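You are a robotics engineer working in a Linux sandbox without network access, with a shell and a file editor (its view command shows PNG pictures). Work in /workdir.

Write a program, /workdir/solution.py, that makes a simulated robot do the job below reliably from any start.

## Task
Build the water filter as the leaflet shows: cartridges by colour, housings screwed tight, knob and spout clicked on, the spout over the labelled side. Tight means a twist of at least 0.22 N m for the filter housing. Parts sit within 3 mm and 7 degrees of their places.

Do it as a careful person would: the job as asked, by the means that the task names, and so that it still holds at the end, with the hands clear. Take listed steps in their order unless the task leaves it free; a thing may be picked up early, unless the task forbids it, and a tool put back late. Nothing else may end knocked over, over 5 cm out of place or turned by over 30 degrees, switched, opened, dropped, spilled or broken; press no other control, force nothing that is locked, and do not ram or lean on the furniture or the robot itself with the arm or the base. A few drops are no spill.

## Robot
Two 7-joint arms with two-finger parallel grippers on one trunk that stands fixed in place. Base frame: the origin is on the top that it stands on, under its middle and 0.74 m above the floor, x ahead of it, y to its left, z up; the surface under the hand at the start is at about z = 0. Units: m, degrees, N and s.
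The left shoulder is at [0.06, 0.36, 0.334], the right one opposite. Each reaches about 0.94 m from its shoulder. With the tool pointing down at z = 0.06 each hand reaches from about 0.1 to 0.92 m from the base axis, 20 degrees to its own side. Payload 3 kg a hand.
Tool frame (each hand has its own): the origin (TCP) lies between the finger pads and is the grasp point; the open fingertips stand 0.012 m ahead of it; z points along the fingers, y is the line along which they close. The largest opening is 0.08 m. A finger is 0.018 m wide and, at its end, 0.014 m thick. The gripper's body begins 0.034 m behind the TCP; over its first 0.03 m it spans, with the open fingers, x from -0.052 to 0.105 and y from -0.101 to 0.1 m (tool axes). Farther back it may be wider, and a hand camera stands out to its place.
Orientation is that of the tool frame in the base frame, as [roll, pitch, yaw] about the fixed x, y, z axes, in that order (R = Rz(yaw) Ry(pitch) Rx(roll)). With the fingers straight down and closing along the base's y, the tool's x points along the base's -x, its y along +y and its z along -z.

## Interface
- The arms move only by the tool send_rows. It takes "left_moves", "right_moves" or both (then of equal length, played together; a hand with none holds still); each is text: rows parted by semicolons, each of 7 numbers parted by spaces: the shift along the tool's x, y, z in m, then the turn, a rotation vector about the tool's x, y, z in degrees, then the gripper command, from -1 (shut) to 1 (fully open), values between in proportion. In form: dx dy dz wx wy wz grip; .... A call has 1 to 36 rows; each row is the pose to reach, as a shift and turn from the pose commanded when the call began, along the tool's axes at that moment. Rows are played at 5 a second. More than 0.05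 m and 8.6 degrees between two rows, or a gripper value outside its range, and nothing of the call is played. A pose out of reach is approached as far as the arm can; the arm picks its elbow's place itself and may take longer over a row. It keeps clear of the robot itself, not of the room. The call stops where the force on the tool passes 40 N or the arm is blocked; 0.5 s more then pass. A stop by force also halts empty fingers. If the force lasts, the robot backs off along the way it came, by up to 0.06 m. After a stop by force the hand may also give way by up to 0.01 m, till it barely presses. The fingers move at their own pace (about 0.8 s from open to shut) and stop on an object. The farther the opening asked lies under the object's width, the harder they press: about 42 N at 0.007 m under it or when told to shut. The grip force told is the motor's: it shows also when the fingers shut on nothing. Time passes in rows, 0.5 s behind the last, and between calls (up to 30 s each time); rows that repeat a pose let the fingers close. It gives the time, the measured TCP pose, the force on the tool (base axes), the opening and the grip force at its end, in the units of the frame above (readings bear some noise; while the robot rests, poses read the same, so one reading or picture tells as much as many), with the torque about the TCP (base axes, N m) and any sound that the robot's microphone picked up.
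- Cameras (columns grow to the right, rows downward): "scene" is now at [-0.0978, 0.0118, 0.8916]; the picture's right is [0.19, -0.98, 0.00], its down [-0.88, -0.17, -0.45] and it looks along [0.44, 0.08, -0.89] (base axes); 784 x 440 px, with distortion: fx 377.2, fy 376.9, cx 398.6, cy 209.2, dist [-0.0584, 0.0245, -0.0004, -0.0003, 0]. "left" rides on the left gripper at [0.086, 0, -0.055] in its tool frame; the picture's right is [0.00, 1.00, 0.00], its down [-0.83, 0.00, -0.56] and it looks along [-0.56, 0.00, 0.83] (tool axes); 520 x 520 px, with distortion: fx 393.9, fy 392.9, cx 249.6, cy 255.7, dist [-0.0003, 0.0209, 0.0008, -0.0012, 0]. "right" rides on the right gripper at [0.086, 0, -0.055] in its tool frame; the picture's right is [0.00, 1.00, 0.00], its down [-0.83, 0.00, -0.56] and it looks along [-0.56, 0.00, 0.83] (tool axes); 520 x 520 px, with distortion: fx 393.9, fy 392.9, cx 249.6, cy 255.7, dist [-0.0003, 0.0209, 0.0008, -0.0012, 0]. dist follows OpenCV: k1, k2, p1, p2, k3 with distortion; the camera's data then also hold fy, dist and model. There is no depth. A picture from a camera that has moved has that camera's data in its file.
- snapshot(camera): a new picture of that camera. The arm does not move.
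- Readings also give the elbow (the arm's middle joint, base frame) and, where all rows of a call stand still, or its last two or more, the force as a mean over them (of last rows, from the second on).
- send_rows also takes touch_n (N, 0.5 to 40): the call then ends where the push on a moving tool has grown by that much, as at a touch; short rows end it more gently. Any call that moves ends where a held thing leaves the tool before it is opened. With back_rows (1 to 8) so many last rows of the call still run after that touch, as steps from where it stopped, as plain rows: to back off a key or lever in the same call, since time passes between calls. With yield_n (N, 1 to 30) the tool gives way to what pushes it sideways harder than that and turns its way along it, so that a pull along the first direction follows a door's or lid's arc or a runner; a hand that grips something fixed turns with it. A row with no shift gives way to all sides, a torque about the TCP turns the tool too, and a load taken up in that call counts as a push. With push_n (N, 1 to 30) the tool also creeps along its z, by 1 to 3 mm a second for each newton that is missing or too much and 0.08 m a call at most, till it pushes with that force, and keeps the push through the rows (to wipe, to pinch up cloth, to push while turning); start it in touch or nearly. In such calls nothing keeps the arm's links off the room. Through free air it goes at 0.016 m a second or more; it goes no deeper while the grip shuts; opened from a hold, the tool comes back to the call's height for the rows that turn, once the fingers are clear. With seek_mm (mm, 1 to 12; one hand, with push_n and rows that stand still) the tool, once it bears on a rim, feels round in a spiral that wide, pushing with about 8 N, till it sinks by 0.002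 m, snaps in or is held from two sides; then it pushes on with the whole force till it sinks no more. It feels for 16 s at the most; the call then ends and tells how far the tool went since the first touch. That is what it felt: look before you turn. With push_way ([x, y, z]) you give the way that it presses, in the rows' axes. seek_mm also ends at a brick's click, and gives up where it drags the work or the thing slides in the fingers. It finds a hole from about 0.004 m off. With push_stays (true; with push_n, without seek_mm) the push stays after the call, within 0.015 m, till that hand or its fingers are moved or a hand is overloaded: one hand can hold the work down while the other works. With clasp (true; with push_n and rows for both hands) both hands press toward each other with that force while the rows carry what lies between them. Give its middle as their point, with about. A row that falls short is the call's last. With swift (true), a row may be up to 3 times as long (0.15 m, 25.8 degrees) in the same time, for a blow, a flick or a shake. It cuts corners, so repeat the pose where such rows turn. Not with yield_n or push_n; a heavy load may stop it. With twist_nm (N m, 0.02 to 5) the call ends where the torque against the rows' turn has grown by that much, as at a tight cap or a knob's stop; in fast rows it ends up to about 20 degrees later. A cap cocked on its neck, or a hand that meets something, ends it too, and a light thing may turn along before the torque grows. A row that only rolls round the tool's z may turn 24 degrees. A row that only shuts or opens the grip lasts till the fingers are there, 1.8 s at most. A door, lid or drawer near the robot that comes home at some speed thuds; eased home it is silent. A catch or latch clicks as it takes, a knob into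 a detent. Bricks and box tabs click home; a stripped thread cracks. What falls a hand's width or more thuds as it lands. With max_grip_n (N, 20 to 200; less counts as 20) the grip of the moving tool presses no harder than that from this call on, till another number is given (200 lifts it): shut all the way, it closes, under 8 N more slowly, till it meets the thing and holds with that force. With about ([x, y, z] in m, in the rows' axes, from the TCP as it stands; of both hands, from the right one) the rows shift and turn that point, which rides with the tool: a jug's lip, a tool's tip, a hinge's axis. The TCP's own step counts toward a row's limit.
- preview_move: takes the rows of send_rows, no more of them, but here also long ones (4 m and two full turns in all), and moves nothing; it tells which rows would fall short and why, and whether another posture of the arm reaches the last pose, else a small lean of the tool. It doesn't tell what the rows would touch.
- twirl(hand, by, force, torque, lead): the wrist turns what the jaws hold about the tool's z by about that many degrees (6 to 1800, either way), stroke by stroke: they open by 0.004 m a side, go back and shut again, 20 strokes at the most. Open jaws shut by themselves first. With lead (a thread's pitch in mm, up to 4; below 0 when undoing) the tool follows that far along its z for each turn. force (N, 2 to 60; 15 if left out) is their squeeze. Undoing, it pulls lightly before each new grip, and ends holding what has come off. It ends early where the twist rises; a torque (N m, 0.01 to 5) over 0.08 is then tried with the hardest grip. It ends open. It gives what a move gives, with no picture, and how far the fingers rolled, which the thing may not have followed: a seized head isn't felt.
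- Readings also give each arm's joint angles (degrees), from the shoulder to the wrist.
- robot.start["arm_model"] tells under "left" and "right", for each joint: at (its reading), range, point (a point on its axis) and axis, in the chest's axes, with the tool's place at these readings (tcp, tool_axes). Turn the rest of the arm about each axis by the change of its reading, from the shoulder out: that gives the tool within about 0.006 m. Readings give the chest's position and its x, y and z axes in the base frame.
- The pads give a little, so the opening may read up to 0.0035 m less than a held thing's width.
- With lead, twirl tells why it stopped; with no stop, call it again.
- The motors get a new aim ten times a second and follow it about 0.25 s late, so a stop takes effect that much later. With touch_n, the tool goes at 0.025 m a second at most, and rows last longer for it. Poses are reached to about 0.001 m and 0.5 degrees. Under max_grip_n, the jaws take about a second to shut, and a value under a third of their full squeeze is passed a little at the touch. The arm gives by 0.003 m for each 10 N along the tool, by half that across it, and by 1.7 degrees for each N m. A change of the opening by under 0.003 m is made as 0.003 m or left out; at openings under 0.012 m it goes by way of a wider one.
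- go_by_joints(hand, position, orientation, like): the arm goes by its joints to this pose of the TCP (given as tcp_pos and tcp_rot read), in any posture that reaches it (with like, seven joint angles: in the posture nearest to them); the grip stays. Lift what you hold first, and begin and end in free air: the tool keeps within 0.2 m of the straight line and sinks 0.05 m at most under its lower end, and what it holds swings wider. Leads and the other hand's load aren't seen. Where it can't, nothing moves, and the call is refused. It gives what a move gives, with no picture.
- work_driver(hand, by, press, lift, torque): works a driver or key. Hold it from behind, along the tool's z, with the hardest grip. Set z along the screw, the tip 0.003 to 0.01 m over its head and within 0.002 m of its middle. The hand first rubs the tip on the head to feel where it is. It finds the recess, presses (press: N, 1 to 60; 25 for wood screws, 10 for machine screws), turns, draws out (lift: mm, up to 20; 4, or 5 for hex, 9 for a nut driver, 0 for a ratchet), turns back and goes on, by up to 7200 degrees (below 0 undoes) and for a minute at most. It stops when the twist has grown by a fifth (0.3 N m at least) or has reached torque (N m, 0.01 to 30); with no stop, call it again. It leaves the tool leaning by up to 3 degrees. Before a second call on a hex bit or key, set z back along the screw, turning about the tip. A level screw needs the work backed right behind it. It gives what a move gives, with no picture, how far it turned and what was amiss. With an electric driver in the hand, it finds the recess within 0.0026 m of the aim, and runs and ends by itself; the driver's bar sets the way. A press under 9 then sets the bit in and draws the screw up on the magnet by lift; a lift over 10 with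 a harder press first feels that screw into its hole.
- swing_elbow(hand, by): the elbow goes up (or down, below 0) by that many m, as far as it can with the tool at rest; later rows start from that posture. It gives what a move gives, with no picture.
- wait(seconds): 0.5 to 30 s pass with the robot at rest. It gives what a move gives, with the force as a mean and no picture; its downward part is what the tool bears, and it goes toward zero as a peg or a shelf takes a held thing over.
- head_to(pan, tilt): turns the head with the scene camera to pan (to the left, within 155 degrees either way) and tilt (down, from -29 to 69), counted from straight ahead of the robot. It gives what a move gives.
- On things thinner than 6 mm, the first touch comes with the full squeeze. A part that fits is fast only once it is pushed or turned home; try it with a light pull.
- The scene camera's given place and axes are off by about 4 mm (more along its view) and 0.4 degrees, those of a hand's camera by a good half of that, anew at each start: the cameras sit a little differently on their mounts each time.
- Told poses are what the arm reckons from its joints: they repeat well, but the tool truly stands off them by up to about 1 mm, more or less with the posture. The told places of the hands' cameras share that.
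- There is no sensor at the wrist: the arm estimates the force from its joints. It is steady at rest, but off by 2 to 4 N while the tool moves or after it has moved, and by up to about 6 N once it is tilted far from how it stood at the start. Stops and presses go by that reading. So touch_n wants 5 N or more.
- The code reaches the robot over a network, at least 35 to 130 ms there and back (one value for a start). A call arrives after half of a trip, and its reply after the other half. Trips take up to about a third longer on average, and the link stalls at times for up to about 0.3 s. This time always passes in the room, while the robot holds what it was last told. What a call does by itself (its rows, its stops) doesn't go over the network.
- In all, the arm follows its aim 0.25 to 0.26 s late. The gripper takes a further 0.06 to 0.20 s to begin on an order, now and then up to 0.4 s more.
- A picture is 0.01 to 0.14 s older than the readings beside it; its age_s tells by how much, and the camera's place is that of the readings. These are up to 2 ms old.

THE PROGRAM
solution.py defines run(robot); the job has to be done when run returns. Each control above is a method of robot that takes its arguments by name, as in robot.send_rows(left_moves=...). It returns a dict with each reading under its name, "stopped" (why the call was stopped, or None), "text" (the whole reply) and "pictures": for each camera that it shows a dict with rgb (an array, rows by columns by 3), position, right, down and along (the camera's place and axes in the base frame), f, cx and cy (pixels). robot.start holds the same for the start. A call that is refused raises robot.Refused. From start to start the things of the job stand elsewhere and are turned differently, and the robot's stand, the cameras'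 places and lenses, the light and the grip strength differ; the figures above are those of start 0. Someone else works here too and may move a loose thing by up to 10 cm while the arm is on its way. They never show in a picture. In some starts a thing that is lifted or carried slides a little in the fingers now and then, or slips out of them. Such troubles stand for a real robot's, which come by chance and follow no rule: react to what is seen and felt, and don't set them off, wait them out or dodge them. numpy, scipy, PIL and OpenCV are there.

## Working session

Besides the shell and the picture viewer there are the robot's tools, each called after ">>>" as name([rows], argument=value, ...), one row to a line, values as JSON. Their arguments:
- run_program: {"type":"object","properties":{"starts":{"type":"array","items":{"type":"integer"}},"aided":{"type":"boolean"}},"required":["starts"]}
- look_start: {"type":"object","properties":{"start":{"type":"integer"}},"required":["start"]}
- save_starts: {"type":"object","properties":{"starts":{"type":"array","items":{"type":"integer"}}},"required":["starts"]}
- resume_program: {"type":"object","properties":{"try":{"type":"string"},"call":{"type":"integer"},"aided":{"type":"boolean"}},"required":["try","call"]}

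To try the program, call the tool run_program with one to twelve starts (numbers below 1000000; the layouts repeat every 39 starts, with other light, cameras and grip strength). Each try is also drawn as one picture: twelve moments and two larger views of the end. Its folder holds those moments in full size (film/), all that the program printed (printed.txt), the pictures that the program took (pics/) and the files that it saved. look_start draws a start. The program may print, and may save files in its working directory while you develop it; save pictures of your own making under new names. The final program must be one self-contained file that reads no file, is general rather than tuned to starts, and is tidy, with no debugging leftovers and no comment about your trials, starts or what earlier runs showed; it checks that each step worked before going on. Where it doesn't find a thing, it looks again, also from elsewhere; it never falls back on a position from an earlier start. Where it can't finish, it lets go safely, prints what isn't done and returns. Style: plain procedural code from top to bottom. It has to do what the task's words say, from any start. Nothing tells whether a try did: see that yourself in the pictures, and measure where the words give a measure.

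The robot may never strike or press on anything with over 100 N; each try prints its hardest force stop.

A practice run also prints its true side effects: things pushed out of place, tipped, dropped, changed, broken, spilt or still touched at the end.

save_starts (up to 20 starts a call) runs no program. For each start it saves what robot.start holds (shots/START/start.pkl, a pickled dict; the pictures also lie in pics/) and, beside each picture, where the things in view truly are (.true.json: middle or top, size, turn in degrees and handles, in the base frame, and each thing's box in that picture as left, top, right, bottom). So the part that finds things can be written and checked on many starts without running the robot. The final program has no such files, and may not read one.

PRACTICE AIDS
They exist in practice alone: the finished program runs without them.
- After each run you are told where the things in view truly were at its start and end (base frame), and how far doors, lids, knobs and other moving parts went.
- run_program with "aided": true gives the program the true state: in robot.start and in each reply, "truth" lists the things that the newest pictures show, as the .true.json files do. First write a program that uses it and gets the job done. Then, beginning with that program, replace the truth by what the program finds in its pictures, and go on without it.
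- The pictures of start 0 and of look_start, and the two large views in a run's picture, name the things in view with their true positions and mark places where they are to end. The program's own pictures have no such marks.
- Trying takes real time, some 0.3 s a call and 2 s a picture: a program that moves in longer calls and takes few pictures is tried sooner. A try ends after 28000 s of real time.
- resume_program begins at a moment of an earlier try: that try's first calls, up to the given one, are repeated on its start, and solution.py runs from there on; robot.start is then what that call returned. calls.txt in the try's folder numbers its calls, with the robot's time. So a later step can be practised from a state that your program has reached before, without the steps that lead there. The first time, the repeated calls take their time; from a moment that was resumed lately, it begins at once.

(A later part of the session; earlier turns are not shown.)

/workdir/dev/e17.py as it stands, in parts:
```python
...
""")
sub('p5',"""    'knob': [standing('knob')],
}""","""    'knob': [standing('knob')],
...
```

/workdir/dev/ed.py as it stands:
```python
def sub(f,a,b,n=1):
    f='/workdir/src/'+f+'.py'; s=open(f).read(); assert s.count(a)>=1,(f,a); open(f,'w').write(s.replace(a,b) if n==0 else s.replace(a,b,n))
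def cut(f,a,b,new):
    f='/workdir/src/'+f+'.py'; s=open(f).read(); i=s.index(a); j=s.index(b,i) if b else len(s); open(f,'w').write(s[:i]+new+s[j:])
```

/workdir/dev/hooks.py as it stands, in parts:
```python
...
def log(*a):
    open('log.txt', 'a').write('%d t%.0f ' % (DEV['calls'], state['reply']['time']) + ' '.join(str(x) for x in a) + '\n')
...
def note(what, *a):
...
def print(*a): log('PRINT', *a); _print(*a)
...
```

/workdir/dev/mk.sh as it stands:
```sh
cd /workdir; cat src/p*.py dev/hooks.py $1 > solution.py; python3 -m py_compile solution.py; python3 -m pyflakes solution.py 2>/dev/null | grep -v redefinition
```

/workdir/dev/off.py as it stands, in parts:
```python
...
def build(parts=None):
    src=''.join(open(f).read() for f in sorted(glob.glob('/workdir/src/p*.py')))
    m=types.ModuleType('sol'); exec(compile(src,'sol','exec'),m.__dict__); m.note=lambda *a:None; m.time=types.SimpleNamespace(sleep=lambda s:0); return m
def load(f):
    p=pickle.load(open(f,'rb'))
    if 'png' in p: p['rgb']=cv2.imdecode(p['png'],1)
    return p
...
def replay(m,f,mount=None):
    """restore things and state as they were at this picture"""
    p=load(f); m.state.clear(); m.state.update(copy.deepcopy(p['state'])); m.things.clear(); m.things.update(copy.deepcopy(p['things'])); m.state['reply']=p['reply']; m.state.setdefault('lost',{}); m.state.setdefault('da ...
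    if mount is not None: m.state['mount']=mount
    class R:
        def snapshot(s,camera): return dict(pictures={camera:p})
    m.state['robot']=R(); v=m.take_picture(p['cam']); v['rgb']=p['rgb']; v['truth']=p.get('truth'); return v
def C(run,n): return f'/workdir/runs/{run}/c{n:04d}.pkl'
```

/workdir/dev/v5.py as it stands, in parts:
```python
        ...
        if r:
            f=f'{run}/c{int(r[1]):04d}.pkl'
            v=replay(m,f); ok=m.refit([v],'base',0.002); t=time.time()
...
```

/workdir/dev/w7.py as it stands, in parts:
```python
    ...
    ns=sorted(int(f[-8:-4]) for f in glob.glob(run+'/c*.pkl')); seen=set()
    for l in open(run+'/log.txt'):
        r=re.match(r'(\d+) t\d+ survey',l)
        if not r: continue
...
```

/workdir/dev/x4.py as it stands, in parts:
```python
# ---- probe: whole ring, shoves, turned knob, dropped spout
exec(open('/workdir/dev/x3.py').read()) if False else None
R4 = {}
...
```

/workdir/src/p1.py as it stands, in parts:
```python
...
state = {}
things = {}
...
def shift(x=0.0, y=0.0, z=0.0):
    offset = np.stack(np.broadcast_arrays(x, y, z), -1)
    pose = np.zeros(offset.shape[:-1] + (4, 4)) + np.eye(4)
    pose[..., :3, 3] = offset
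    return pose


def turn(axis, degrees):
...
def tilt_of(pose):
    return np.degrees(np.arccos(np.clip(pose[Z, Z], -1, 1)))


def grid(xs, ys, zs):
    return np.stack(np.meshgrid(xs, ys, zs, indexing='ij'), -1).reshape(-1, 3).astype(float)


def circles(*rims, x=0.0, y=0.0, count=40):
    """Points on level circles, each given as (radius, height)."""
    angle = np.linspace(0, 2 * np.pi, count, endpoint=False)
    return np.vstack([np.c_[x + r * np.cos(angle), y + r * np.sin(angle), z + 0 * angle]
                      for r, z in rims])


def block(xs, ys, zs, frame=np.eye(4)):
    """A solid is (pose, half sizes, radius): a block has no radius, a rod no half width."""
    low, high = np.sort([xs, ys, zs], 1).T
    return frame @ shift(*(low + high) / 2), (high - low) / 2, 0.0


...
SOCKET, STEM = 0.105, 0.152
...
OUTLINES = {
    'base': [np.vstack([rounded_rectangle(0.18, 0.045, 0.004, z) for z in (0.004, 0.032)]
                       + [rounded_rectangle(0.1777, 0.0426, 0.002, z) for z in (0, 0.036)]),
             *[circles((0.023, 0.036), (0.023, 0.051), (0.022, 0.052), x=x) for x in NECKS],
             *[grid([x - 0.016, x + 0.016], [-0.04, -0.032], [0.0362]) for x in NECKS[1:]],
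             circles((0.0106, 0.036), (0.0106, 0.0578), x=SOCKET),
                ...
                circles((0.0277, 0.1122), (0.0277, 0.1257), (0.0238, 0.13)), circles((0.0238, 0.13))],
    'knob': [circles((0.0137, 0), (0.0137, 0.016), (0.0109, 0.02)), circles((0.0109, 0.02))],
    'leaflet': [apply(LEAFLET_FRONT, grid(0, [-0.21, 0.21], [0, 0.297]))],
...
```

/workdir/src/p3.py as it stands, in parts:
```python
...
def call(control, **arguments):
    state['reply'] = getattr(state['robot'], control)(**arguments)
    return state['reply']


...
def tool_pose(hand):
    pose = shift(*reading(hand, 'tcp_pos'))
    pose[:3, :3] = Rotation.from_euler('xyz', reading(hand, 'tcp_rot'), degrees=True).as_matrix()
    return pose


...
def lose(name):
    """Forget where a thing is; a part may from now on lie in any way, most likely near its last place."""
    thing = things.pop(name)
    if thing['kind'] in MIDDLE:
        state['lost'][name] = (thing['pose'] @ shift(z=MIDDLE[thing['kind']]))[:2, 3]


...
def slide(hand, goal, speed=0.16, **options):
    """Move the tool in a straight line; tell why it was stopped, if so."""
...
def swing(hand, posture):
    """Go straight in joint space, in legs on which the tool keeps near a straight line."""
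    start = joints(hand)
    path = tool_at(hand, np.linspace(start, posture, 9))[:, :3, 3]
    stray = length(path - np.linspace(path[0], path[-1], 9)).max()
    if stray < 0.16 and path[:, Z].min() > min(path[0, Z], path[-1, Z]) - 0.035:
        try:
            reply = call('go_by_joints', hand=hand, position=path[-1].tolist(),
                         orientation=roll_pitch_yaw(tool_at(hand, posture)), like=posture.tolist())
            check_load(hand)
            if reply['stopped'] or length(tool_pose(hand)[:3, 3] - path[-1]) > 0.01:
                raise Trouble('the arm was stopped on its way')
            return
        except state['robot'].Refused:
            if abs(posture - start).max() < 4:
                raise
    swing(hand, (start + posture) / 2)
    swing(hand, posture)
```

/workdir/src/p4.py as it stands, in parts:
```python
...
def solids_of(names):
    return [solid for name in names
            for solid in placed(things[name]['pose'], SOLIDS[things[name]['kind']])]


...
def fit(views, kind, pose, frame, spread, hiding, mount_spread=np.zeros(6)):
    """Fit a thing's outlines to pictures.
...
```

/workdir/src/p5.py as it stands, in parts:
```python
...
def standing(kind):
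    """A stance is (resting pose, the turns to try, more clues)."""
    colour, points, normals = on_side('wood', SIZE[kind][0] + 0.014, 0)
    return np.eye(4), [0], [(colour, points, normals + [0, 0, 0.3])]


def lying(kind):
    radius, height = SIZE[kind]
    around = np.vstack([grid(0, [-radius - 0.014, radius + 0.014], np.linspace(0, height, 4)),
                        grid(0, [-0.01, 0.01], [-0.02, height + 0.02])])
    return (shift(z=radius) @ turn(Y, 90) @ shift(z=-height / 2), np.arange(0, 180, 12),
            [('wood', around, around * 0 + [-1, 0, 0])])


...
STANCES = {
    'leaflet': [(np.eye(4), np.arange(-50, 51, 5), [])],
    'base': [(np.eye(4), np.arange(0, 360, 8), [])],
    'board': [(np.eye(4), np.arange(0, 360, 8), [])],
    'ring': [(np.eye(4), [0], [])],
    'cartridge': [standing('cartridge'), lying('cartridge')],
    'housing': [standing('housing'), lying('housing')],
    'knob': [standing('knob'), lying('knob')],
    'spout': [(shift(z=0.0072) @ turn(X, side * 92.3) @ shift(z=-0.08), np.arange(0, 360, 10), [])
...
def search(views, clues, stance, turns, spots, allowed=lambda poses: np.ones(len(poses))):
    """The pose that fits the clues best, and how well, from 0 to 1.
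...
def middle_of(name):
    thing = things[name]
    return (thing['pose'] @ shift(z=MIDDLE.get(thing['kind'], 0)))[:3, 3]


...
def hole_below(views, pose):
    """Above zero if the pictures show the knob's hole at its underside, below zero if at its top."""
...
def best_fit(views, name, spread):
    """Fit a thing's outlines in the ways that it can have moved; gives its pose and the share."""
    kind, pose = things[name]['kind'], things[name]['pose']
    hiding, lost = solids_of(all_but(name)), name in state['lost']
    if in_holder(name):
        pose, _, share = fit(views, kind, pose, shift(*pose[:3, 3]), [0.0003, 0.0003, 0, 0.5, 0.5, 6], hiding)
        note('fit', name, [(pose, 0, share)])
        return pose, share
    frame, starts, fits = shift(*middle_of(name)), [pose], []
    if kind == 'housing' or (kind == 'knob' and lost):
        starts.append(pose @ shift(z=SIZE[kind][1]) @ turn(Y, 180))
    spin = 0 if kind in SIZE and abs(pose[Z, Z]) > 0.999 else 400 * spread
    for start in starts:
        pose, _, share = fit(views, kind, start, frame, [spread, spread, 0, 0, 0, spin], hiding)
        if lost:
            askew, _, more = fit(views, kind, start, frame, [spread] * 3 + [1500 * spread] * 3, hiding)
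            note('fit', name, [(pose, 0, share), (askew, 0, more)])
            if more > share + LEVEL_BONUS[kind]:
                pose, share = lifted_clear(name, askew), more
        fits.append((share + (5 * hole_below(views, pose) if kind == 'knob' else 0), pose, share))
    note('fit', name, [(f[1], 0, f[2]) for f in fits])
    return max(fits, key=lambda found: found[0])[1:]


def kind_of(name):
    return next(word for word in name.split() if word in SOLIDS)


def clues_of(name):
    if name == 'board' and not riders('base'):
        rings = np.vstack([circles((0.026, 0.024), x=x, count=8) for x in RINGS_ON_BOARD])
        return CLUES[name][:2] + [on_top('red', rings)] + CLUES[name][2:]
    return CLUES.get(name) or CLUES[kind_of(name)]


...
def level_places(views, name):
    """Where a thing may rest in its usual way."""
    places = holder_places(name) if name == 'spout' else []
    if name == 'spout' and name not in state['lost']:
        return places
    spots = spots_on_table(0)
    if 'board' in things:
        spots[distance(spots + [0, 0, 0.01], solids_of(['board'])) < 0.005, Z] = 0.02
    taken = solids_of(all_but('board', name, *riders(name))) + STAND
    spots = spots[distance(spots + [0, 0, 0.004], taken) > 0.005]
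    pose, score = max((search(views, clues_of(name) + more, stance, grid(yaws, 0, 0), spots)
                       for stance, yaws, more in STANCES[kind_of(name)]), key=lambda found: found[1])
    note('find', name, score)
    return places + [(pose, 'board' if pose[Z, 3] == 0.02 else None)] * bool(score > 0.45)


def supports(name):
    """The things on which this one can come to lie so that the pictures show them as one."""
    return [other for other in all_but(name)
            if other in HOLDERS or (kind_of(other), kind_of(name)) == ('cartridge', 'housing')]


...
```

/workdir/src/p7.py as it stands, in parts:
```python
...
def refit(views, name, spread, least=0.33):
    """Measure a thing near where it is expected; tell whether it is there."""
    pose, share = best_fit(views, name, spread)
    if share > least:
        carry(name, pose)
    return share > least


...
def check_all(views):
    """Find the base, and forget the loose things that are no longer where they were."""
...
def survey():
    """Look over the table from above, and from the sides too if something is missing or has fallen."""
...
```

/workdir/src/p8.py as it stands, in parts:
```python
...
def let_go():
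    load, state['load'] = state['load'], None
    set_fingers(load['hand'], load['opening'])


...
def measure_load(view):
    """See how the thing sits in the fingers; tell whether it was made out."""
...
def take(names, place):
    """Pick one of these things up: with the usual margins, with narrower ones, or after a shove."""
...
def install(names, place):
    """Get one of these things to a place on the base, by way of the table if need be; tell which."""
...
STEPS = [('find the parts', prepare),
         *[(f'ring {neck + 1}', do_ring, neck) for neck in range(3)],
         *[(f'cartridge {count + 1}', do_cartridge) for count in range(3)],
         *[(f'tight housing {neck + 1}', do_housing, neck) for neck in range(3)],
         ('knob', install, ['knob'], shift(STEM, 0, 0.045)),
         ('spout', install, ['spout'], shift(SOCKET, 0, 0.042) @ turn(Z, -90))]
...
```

View /tmp/k.png

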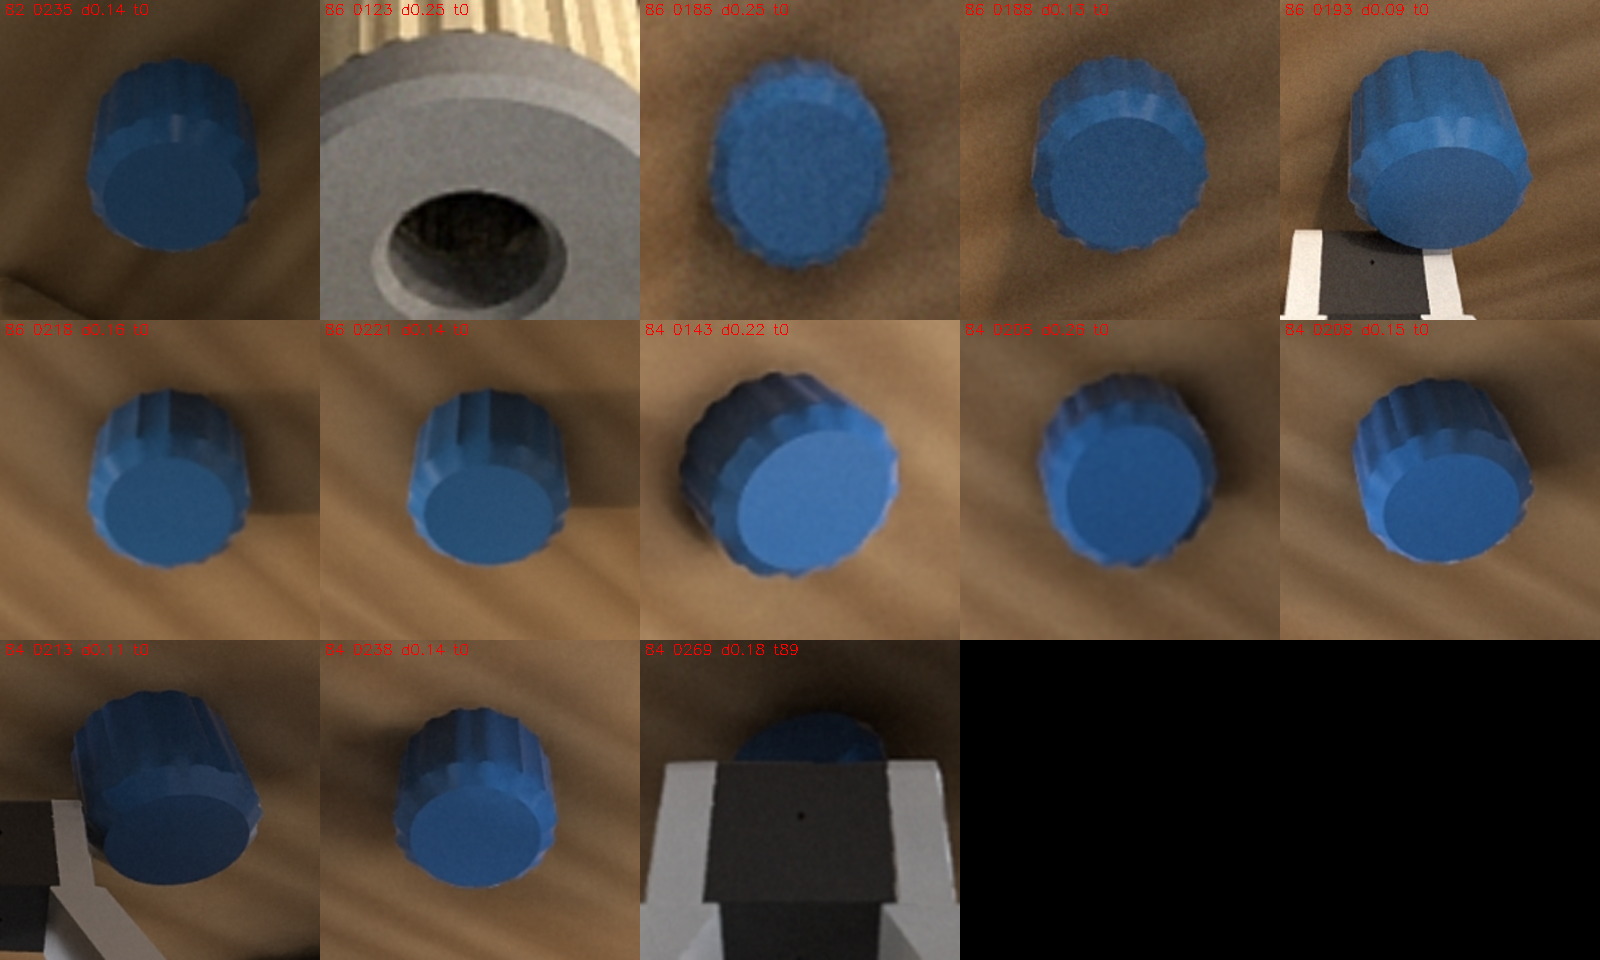

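```bash
cd /workdir; cat > dev/w10.py <<'E'
"""knob stance discrimination"""
import sys,re,time,os; sys.path.insert(0,'/workdir/dev')
from off import *
m=build(); full=m.OUTLINES['knob']
for run in sorted(glob.glob('/workdir/runs/02[4-8]_start*')):
    ns=sorted(int(f[-8:-4]) for f in glob.glob(run+'/c*.pkl'))
    for l in open(run+'/log.txt'):
        r=re.match(r'(\d+) t\d+ survey',l)
        if not r or 'knob' not in l: continue
        i=ns.index(int(r[1])); fs=[f'{run}/c{n:04d}.pkl' for n in ns[i-6:i+1]]
        p=load(fs[-1])
        if 'knob' in p['things']: continue
        V=[replay(m,f) for f in fs]
        T=[t for v in V for t in v['truth'] or [] if 'knob' in t['name']]
        if not T: continue
        t=T[0]; m.check_all(V); out=[]; hid=m.solids_of(list(m.things)); c=np.array(t['centre'])+[.002,-.001,0]
        for O in (full,full[:1]):
            m.OUTLINES['knob']=O; res=[]
            for P,sp in [(m.shift(*c[:2]),0),(m.shift(*c[:2],0.02)@m.turn(1,180),0)]+[(m.shift(*c[:2])@m.turn(2,y)@m.lying('knob')[0],8) for y in range(0,360,30)]:
                f=m.fit(V,'knob',P,P@m.shift(z=.01)@np.linalg.inv(np.block([[P[:3,:3],np.zeros((3,1))],[np.zeros((1,3)),np.ones((1,1))]])),[.003,.003,0,0,0,sp],hid)
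                res.append((f[2],5*m.hole_below(V,f[0]),np.degrees(np.arctan2(f[0][1,2],f[0][0,2]))))
            b=max(res[2:],key=lambda x:x[0]+x[1])
            out.append('up %.2f%+.2f down %.2f%+.2f lie %.2f%+.2f @%.0f'%(*res[0][:2],*res[1][:2],*b))
        print(run[-2:],r[1],'tilt',t['tilt'],'yaw',t['yaw'],' || '.join(out),flush=True)
E
OMP_NUM_THREADS=1 python3 dev/w10.py
```

```text
67 506 tilt 0 yaw 146.0 up 0.60+0.57 down 0.64-0.58 lie 0.44+0.27 @-120 || up 0.81+0.56 down 0.65-0.57 lie 0.50+0.26 @-118
67 590 tilt 0 yaw 146.0 up 0.57+0.51 down 0.71-0.51 lie 0.59+0.17 @-154 || up 0.83+0.51 down 0.73-0.50 lie 0.54+0.17 @-148
68 297 tilt 0 yaw 100.0 up 0.51+0.52 down 0.65-0.53 lie 0.56+0.15 @-125 || up 0.77+0.52 down 0.65-0.53 lie 0.52+0.17 @-149
74 577 tilt 0 yaw -28.0 up 0.55+0.61 down 0.50-0.61 lie 0.52+0.12 @153 || up 0.65+0.61 down 0.52-0.61 lie 0.46+0.13 @-175
80 236 tilt 0 yaw -125.0 up 0.58+0.55 down 0.59-0.55 lie 0.64+0.14 @-55 || up 0.75+0.55 down 0.63-0.55 lie 0.61+0.23 @-86
81 227 tilt 0 yaw 78.0 up 0.70+0.03 down 0.71-0.25 lie 0.56+0.12 @-115 || up 0.87+0.03 down 0.71-0.25 lie 0.60+0.10 @-91
81 258 tilt 0 yaw 92.0 up 0.76+0.53 down 0.65-0.54 lie 0.54+0.22 @-117 || up 0.86+0.51 down 0.68-0.54 lie 0.59+0.22 @-91
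82 228 tilt 0 yaw -20.0 up 0.61+0.57 down 0.52-0.57 lie 0.44+0.22 @-120 || up 0.80+0.57 down 0.53-0.57 lie 0.41+0.22 @-118
82 259 tilt 90 yaw 122.0 up 0.61+0.47 down 0.70-0.47 lie 0.83+0.03 @-149 || up 0.67+0.46 down 0.74-0.47 lie 0.89+0.02 @-150
82 278 tilt 90 yaw 122.0 up 0.57+0.47 down 0.71-0.47 lie 0.87+0.04 @-149 || up 0.65+0.47 down 0.68-0.47 lie 0.90+0.04 @-150
82 297 tilt 90 yaw 122.0 up 0.53+0.47 down 0.70-0.47 lie 0.86+0.04 @-150 || up 0.67+0.47 down 0.68-0.47 lie 0.89+0.03 @-148
82 316 tilt 90 yaw 122.0 up 0.59+0.55 down 0.66-0.55 lie 0.52+0.36 @-130 || up 0.66+0.55 down 0.66-0.55 lie 0.52+0.42 @-88
82 341 tilt 90 yaw 122.0 up 0.59+0.51 down 0.65-0.51 lie 0.47+0.32 @-88 || up 0.64+0.51 down 0.62-0.51 lie 0.54+0.33 @-89
82 360 tilt 90 yaw 122.0 up 0.47+0.59 down 0.56-0.58 lie 0.73+0.05 @-149 || up 0.56+0.59 down 0.55-0.58 lie 0.76+0.08 @-149
82 390 tilt 90 yaw 124.0 up 0.61+0.46 down 0.70-0.47 lie 0.82+0.02 @-148 || up 0.68+0.46 down 0.69-0.47 lie 0.85+0.02 @-148
82 414 tilt 90 yaw 124.0 up 0.56+0.53 down 0.61-0.53 lie 0.49+0.31 @-89 || up 0.65+0.53 down 0.58-0.53 lie 0.56+0.29 @-85
82 447 tilt 90 yaw 124.0 up 0.59+0.47 down 0.69-0.47 lie 0.82+0.04 @-147 || up 0.70+0.47 down 0.68-0.47 lie 0.86+0.05 @-147
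84 231 tilt 0 yaw 109.0 up 0.61+0.58 down 0.66-0.60 lie 0.48+0.22 @-65 || up 0.82+0.58 down 0.70-0.60 lie 0.49+0.20 @-121
84 262 tilt 89 yaw 134.0 up 0.41+0.61 down 0.53-0.61 lie 0.81+0.03 @-134 || up 0.47+0.61 down 0.54-0.61 lie 0.82+0.03 @-133
84 292 tilt 89 yaw 126.0 up 0.40+0.58 down 0.54-0.61 lie 0.79+0.02 @-148 || up 0.48+0.61 down 0.53-0.61 lie 0.78+0.02 @-148
84 328 tilt 89 yaw -88.0 up 0.48+0.55 down 0.58-0.55 lie 0.87+0.02 @2 || up 0.57+0.55 down 0.57-0.55 lie 0.88+0.02 @0
86 212 tilt 0 yaw 0.0 up 0.64+0.53 down 0.63-0.54 lie 0.52+0.17 @-59 || up 0.89+0.53 down 0.65-0.54 lie 0.51+0.18 @-62
86 249 tilt 90 yaw 169.0 up 0.48+0.55 down 0.64-0.55 lie 0.80+0.05 @-99 || up 0.55+0.55 down 0.62-0.55 lie 0.81+0.04 @-98
86 272 tilt 90 yaw 169.0 up 0.51+0.55 down 0.66-0.55 lie 0.77+0.07 @-99 || up 0.60+0.55 down 0.64-0.55 lie 0.79+0.08 @-97
86 312 tilt 89 yaw -87.0 up 0.46+0.56 down 0.47-0.56 lie 0.80+0.04 @5 || up 0.49+0.56 down 0.48-0.56 lie 0.75+0.03 @3
86 335 tilt 89 yaw -87.0 up 0.46+0.59 down 0.49-0.59 lie 0.49+0.34 @-86 || up 0.44+0.59 down 0.44-0.59 lie 0.45+0.33 @-88
86 378 tilt 89 yaw -90.0 up 0.44+0.56 down 0.47-0.56 lie 0.78+0.01 @2 || up 0.46+0.56 down 0.46-0.56 lie 0.77+0.01 @2
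86 401 tilt 89 yaw -90.0 up 0.44+0.56 down 0.48-0.56 lie 0.79-0.00 @1 || up 0.46+0.56 down 0.47-0.56 lie 0.75-0.00 @1
86 424 tilt 89 yaw -90.0 up 0.48+0.57 down 0.54-0.57 lie 0.52+0.44 @-86 || up 0.51+0.57 down 0.50-0.57 lie 0.53+0.44 @-88
86 466 tilt 89 yaw -90.0 up 0.50+0.59 down 0.48-0.59 lie 0.47+0.29 @-90 || up 0.49+0.59 down 0.47-0.59 lie 0.46+0.28 @-88
86 489 tilt 89 yaw -90.0 up 0.44+0.54 down 0.49-0.55 lie 0.78+0.00 @2 || up 0.47+0.54 down 0.50-0.55 lie 0.74+0.00 @1
86 512 tilt 89 yaw -90.0 up 0.50+0.56 down 0.49-0.56 lie 0.74+0.01 @3 || up 0.49+0.56 down 0.50-0.55 lie 0.73+0.01 @2
86 569 tilt 90 yaw 81.0 up 0.42+0.60 down 0.51-0.60 lie 0.59+0.13 @-8 || up 0.46+0.60 down 0.51-0.60 lie 0.59+0.13 @-6
87 134 tilt 0 yaw 148.0 up 0.56+0.54 down 0.65-0.49 lie 0.58+0.10 @33 || up 0.70+0.54 down 0.70-0.51 lie 0.52+0.17 @-120
87 227 tilt 0 yaw 151.0 up 0.69+0.54 down 0.81-0.52 lie 0.59+0.16 @-120 || up 0.91+0.53 down 0.82-0.52 lie 0.46+0.21 @-152
```

```bash
cd /workdir; cat > dev/w11.py <<'E'
import sys,re,time,os; sys.path.insert(0,'/workdir/dev')
from off import *
m=build(); full=m.OUTLINES['knob']; E={}
for run in sorted(glob.glob('/workdir/runs/02[2-6]_start*')):
    for l in open(run+'/log.txt'):
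        r=re.match(r'(\d+) t\d+ (hold|fit) knob',l)
        if not r or int(r[1])<100: continue
        f=f'{run}/c{int(r[1]):04d}.pkl'
        p=load(f); T=[t for t in p['truth'] or [] if 'knob' in t['name']]
        if not T or p['cam']=='scene' or np.linalg.norm(np.array(T[0]['centre'])-p['position'])>0.3 or 'knob' not in p['things']: continue
        out=[]
        for k,O in enumerate((full,full[:1])):
            m.OUTLINES['knob']=O; v=replay(m,f); S=[]
            m.note=lambda w,*a: S.append(a[2] if w=='hold' else a[1][0][2])
            if r[2]=='hold': m.measure_load(v)
            else: m.refit([v],'knob',0.004)
            e=(m.middle_of('knob')-T[0]['centre'])*1000; out.append('%s %.2f tilt %.1f'%(e.round(1),S[-1],m.tilt_of(m.things['knob']['pose']))); E.setdefault((r[2],k),[]).append(e)
        if r[2]=='hold': print(run[-2:],r[1],r[2],' || '.join(out))
for k,e in E.items(): e=np.array(e); print(k,len(e),'rms',np.sqrt((e**2).mean(0)).round(2),'max',abs(e).max(0).round(1))
E
OMP_NUM_THREADS=1 python3 dev/w11.py | tail -34
```

```text
47 444 hold [-0.5  0.3 -0.9] 0.83 tilt 0.3 || [-0.5  0.1 -1.1] 0.79 tilt 0.3
47 447 hold [-0.7  0.6 -0.1] 0.80 tilt 0.3 || [-0.7  0.4 -0.2] 0.78 tilt 0.5
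49 474 hold [-0.2 -0.9 -0.9] 0.78 tilt 0.2 || [-0.3 -1.  -0.9] 0.76 tilt 0.3
49 477 hold [-0.4 -0.5 -0.6] 0.78 tilt 0.0 || [-0.5 -0.6 -0.6] 0.75 tilt 0.1Traceback (most recent call last):
  File "/workdir/dev/w11.py", line 5, in <module>
    for l in open(run+'/log.txt'):
             ~~~~^^^^^^^^^^^^^^^^
FileNotFoundError: [Errno 2] No such file or directory: '/workdir/runs/023_start51/log.txt'
```

```bash
cd /workdir; sed -i "s#02\[2-6\]_start\*'#02[2-6]_start*/'#; s#    for l in open(run+'/log.txt'):#    run=run[:-1]\n    for l in open(run+'/log.txt') if os.path.exists(run+'/log.txt') else []:#" dev/w11.py; OMP_NUM_THREADS=1 python3 dev/w11.py | tail -34
```

```text
47 444 hold [-0.5  0.3 -0.9] 0.83 tilt 0.3 || [-0.5  0.1 -1.1] 0.79 tilt 0.3
47 447 hold [-0.7  0.6 -0.1] 0.80 tilt 0.3 || [-0.7  0.4 -0.2] 0.78 tilt 0.5
49 474 hold [-0.2 -0.9 -0.9] 0.78 tilt 0.2 || [-0.3 -1.  -0.9] 0.76 tilt 0.3
49 477 hold [-0.4 -0.5 -0.6] 0.78 tilt 0.0 || [-0.5 -0.6 -0.6] 0.75 tilt 0.1
55 422 hold [ 0.1 -1.4 -0. ] 0.84 tilt 0.4 || [-0.3 -1.8 -0.2] 0.81 tilt 0.6
55 425 hold [ 0.4 -1.4 -0.7] 0.79 tilt 0.1 || [ 0.1 -1.7 -0.9] 0.79 tilt 1.0
56 422 hold [ 0.8 -0.3 -1. ] 0.75 tilt 0.3 || [ 0.5 -0.1 -1.1] 0.80 tilt 0.3
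56 425 hold [ 0.5 -0.1 -0.4] 0.73 tilt 0.3 || [ 0.4  0.  -0.4] 0.78 tilt 0.5
57 457 hold [-0.2 -0.5  0.1] 0.81 tilt 0.2 || [-0.2 -0.5  0. ] 0.77 tilt 0.6
57 460 hold [ 0.1 -0.2  0.1] 0.78 tilt 0.1 || [ 0.1 -0.1  0.1] 0.79 tilt 0.8
59 426 hold [ 0.9  1.  -0.1] 0.76 tilt 0.4 || [ 0.9  0.9 -0.1] 0.76 tilt 0.1
59 429 hold [ 0.1  1.1 -0.6] 0.77 tilt 0.5 || [-0.   1.1 -0.7] 0.76 tilt 0.5
61 470 hold [-0.8 -0.1 -0.9] 0.81 tilt 0.3 || [-0.9  0.  -1. ] 0.77 tilt 0.1
61 473 hold [-0.1 -0.3 -0.3] 0.77 tilt 0.4 || [-0.3 -0.2 -0.4] 0.74 tilt 0.4
62 409 hold [ 0.8  0.6 -0.1] 0.89 tilt 0.3 || [0.5 1.  0.1] 0.83 tilt 0.7
62 412 hold [1.4 0.4 0.1] 0.78 tilt 0.1 || [1.3 0.4 0.2] 0.70 tilt 0.3
63 440 hold [ 0.2 -0.8 -0.2] 0.75 tilt 0.2 || [ 0.1 -0.8 -0.3] 0.75 tilt 0.2
63 443 hold [-0.7 -0.5 -0.5] 0.76 tilt 0.1 || [-0.9 -0.6 -0.6] 0.78 tilt 0.1
64 569 hold [ 1.7  0.6 -0.7] 0.81 tilt 0.3 || [ 1.9  0.3 -0.8] 0.78 tilt 1.2
64 572 hold [ 1.5  0.5 -0. ] 0.81 tilt 0.2 || [ 1.6  0.3 -0. ] 0.79 tilt 1.3
65 473 hold [ 0.6  0.2 -1. ] 0.82 tilt 0.4 || [ 0.7 -0.1 -1.1] 0.79 tilt 0.7
65 476 hold [ 1.   0.4 -0.8] 0.81 tilt 0.2 || [ 1.2 -0.1 -1.1] 0.79 tilt 0.7
66 467 hold [-0.1  0.4 -0.8] 0.82 tilt 0.1 || [-0.5 -0.  -1.2] 0.80 tilt 0.5
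66 470 hold [0.5 0.6 0.5] 0.82 tilt 0.1 || [0.1 0.2 0.1] 0.78 tilt 0.8
('fit', 0) 24 rms [0.92 0.84 0.  ] max [2.3 2.  0. ]
('fit', 1) 24 rms [0.92 0.81 0.  ] max [2.2 1.8 0. ]
('hold', 0) 24 rms [0.74 0.68 0.59] max [1.7 1.4 1. ]
('hold', 1) 24 rms [0.77 0.72 0.69] max [1.9 1.8 1.2]
```

```bash
cd /workdir; python3 - <<'E'
import sys; sys.path.insert(0,'dev')
from ed import *
sub('p1',"'knob': [circles((0.0137, 0), (0.0137, 0.016), (0.0109, 0.02)), circles((0.0109, 0.02))],","'knob': [circles((0.0137, 0), (0.0137, 0.016), (0.0109, 0.02))],")
sub('p5',"""    pose, score = max((search(views, clues_of(name) + more, stance, grid(yaws, 0, 0), spots)
                       for stance, yaws, more in STANCES[kind_of(name)]), key=lambda found: found[1])
    note('find', name, score)
    return places + [(pose, 'board' if pose[Z, 3] == 0.02 else None)] * bool(score > 0.45)
""","""    found = [search(views, clues_of(name) + more, stance, grid(yaws, 0, 0), spots)
             for stance, yaws, more in STANCES[kind_of(name)]]
    least = max(score for _, score in found) - (0.15 if name == 'knob' else 0)
    note('find', name, least)
    return places + [(pose, 'board' if pose[Z, 3] == 0.02 else None)
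                     for pose, score in found if score >= max(least, 0.45)]
""")
E
export OMP_NUM_THREADS=1; (python3 dev/w7.py '02[4-8]_start*[0-3]' knob v | cut -c1-300) & (python3 dev/w7.py '02[4-8]_start*[4-9]' knob v | cut -c1-300); wait
```

```text
028_start80 236 knob at [0.434, 0.23, 0.01] err [0.4 0.4 0. ] tilt 0/0 t13+4 SHOVE [ 0.0635 -0.11    0.    ] fit:0.60/0.62 fit:0.56/0.60 fin:0.97 fin:0.95 fin:0.95 fit:0.63/0.71 fit:0.53/0.68 fit:0.63/0.68 fit:0.56/0.58 fit:0.61/0.58 fit:0.56/0.61 fit:0.74/0.76 fit:0.64/0.78 fit:0.74/0.78
028_start81 227 knob at [0.482, 0.398, 0.01] err [-0.7 -0.1  0. ] tilt 0/0 t8+0 left hold 0 cost 0.7 fit:0.58/0.61 fit:0.56/0.58 fin:0.92 fin:0.90 fin:0.91 fit:0.66/0.71 fit:0.56/0.62 fit:0.66/0.56 fit:0.64/0.66 fit:0.58/0.59 fit:0.64/0.58 fit:0.70/0.76 fit:0.57/0.68 fit:0.70/0.68
028_start81 258 knob at [0.551, 0.224, 0.01] err [-1.  -0.7  0. ] tilt 0/0 t8+1 left hold 2 cost 1.3 fit:0.51/0.59 fit:0.56/0.51 fin:0.93 fin:0.93 fin:0.93 fit:0.31/0.34 fit:0.29/0.20 fit:0.31/0.29 fit:0.38/0.34 fit:0.41/0.42 fit:0.38/0.41 fit:0.41/0.43 fit:0.24/0.43 fit:0.41/0.43
028_start82 228 knob at [0.454, 0.171, 0.01] err [ 0.4 -1.4  0. ] tilt 0/0 t8+0 left hold 0 cost 0.7 fit:0.44/0.56 fit:0.58/0.56 fin:0.95 fin:0.94 fin:0.94 fit:0.62/0.64 fit:0.53/0.62 fit:0.62/0.53 fit:0.56/0.62 fit:0.52/0.62 fit:0.56/0.52 fit:0.50/0.54 fit:0.52/0.53 fit:0.50/0.52
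028_start82 259 knob at [0.435, 0.526, 0.014] err [ 4.7  0.2 -4. ] tilt 0/90 t13+0 left hold 0 cost 0.7 fin:0.76 fit:0.69/0.68 fit:0.69/0.69 fit:0.69/0.69 fit:0.70/0.69 fit:0.66/0.70 fit:0.70/0.66 fin:0.12 fin:0.12 fin:0.12
peak MB 418Traceback (most recent call last):
  File "/workdir/dev/w7.py", line 12, in <module>
    V=[replay(m,f) for f in fs]; names=[n for n in m.state['lost'] if n not in m.things]
                                                   ~~~~~~~^^^^^^^^
KeyError: 'lost'
```

```bash
cd /workdir; python3 - <<'E'
import sys; sys.path.insert(0,'dev')
from ed import *
sub('p5',"'knob': [standing('knob'), lying('knob')],","'knob': [standing('knob')],")
cut('p5',"    found = [search(views, clues_of(name) + more, stance","def supports(","""    pose, score = max((search(views, clues_of(name) + more, stance, grid(yaws, 0, 0), spots)
                       for stance, yaws, more in STANCES[kind_of(name)]), key=lambda found: found[1])
    note('find', name, score)
    poses = [pose] * bool(score > 0.45)
    if poses and name == 'knob' and name in state['lost']:
        poses += list(pose @ turn(Z, np.arange(0, 180, 30)) @ lying('knob')[0])
    return places + [(one, 'board' if pose[Z, 3] == 0.02 else None) for one in poses]


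""")
sub('p5',"else 400 * spread","else (2400 if kind == 'knob' else 400) * spread")
E
export OMP_NUM_THREADS=1; (python3 dev/w7.py '02[78]_start*[0-3]' knob  | cut -c1-300) & (python3 dev/w7.py '02[78]_start*[4-9]' knob  | cut -c1-300); wait
```

```text
028_start80 236 knob at [0.434, 0.23, 0.01] err [0.4 0.4 0. ] tilt 0/0 t12+6 SHOVE [ 0.0635 -0.11    0.    ] 
028_start81 227 knob at [0.482, 0.398, 0.01] err [-0.8 -0.   0. ] tilt 0/0 t11+0 left hold 0 cost 0.7 
028_start81 258 knob at [0.551, 0.224, 0.01] err [-1.  -0.8  0. ] tilt 0/0 t9+1 left hold 2 cost 1.3 
028_start82 228 knob at [0.454, 0.171, 0.01] err [ 0.4 -1.5  0. ] tilt 0/0 t10+0 left hold 0 cost 0.7 
028_start82 259 knob at [0.435, 0.526, 0.014] err [ 1.5 -2.2  0. ] tilt 90/90 t15+5 SHOVE [ 0.0186 -0.032   0.    ] 
peak MB 417
027_start67 506 knob at [0.428, 0.281, 0.01] err [0.2 1.6 0. ] tilt 0/0 t9+1 left hold 1 cost 1.0 
027_start74 577 knob at [0.394, -0.089, 0.01] err [-1.  -1.7 -1.6] tilt 1/0 t8+8 SHOVE [-0.0022  0.0369  0.    ] 
028_start84 231 knob at [0.345, 0.226, 0.01] err [-1.1  2.1  0. ] tilt 0/0 t11+0 left hold 1 cost 0.9 
028_start84 262 knob at [0.387, 0.062, 0.014] err [-0.7  1.7  0. ] tilt 90/89 t11+5 SHOVE [0.025  0.0272 0.    ] 
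028_start84 292 knob at [0.405, 0.072, 0.014] err [-1.   2.2  0. ] tilt 90/89 t11+0 left hold 6 cost 0.6 
028_start84 328 knob at [0.521, 0.384, 0.014] err [-0.9  1.1  0. ] tilt 90/89 t13+1 left hold 5 cost 0.8 
028_start86 212 knob at [0.332, 0.395, 0.01] err [-0.6 -2.2  0. ] tilt 0/0 t15+0 left hold 1 cost 0.9 
028_start86 249 knob at [0.312, 0.447, 0.014] err [ 0.5 -2.3  0. ] tilt 90/90 t22+1 left hold 5 cost 1.7 
028_start86 312 knob at [0.283, 0.564, 0.014] err [ 0.  -1.2  0. ] tilt 90/89 t14+0 left hold 5 cost 3.6 
028_start86 378 knob at [0.28, 0.571, 0.014] err [ 0.2 -0.3  0. ] tilt 90/89 t12+0 left hold 5 cost 3.8 
028_start87 227 knob at [0.532, 0.295, 0.01] err [-2.3 -2.4  0. ] tilt 0/0 t15+1 left hold 3 cost 1.8 
peak MB 419
```

```bash
cd /workdir; cat dev/x3.py; cat > dev/x5.py <<'E'

# ---- probe: knob and spout dropped at random
R4 = {}
def seed(): return R4.setdefault('R', np.random.default_rng(int(state['robot'].start['pictures']['scene']['f'] * 1e4)))
def once(key):
    if key in R4: return False
    R4[key] = 1; return True
KP = shift(STEM, 0, 0.045)
def t_knob():
    if once('knob'):
        take(['knob'], KP); h = state['load']['hand']
        slide(h, tool_pose(h) @ turn(Y, seed().choice([-1, 1]) * 25)); let_go(); call('wait', seconds=1); lose('knob'); survey()
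    install(['knob'], KP)
def t_spout():
    if once('spout'):
        take(['spout'], shift(SOCKET, 0, 0.042) @ turn(Z, -90)); h = state['load']['hand']
        slide(h, shift(*seed().normal(0, 0.02, 2) - [0.04, 0], -0.02) @ tool_pose(h)); let_go(); call('wait', seconds=1); lose('spout'); survey()
    install(['spout'], shift(SOCKET, 0, 0.042) @ turn(Z, -90))
_persist = persist
def persist(*a):
    if not _persist(*a):
        log('GAVE UP'); 
        if state['load']: let_go()
    return True
STEPS[1:] = [('knob', t_knob), ('spout', t_spout)]
E
sh dev/mk.sh dev/x5.py
```

```text
# ---- stress: drop loads at random moments; no screwing
DROP = {'n': {}, 'left': None}
_play, _swing, _pick, _screw = play, swing, pick, screw
CHANCE = {'ring': 0.45, 'cartridge': 0.45, 'housing': 0.3, 'knob': 0.8, 'spout': 0.9}
def drop(hand, way):
    """open the fingers while moving by `way` (base frame) a row"""
    load = state['load']; t = tool_pose(hand); v = way @ t[:3, :3]
    g = min(1, (load['gap'] + 0.016) / 0.04 - 1)
    rows = ';'.join(' '.join('%.4f' % x for x in (*(v * k), 0, 0, 0, g)) for k in (1, 2, 3, 3))
    call('send_rows', **{hand + '_moves': rows}); call('wait', seconds=1)
    log('DROPPED', load['name'], middle_of(load['name']).round(3)); DROP['left'] = None
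    things[load['name']]['pose'] = tool_pose(hand) @ load['hold']
    state.update(load=None, shaken=True); lose(load['name']); state['grip'][hand] = -1
    call('send_rows', **{hand + '_moves': '0 0 0 0 0 0 -1'})
    raise Trouble('test drop of ' + load['name'])
def pick(site):
    R = DROP.setdefault('R', np.random.default_rng(int(state['robot'].start['pictures']['scene']['f'] * 1e4)))
    name = site['name']; DROP['left'] = None
    if DROP['n'].get(name, 0) < 1 + (kind_of(name) in ('knob', 'spout')) and R.random() < CHANCE[kind_of(name)] / (1 + DROP['n'].get(name, 0)):
        DROP['left'] = (R.choice(['lift', 'swing', 'swing', 'down', 'down']), R.random())
    _pick(site)
def due(hand, when):
    load = state['load']
    if load and load['hand'] == hand and DROP['left'] and DROP['left'][0] == when:
        DROP['n'][load['name']] = DROP['n'].get(load['name'], 0) + 1; part = DROP['left'][1]; DROP['left'] = None
        return part + 1e-9
_rise, _come_down = rise, come_down
def rise(hand):
    part = due(hand, 'lift')
    if part:
        slide(hand, shift(z=part * max(state['ceiling'][hand] - tool_pose(hand)[Z, 3] - 0.03, 0)) @ tool_pose(hand), 0.1); drop(hand, np.array([0, 0, 0.01]))
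    _rise(hand)
def swing(hand, posture):
    part = due(hand, 'swing')
    if part:
        a = joints(hand); q = a + (posture - a) * (0.1 + 0.8 * part)
        if abs(q - a).max() > 3: _swing(hand, q)
        w = tool_at(hand, q + (posture - a) * 0.02)[:3, 3] - tool_at(hand, q)[:3, 3]; w[Z] = max(w[Z], 0)
        drop(hand, w / (length(w) + 1e-9) * 0.008)
    _swing(hand, posture)
def come_down(hand, goal, height, tip=np.zeros(3)):
    part = due(hand, 'down')
    if part:
        _come_down(hand, goal, height + part * max(tool_pose(hand)[Z, 3] - goal[Z, 3] - height, 0), tip); drop(hand, np.zeros(3))
    _come_down(hand, goal, height, tip)
def screw(name): pass
_survey = survey
```

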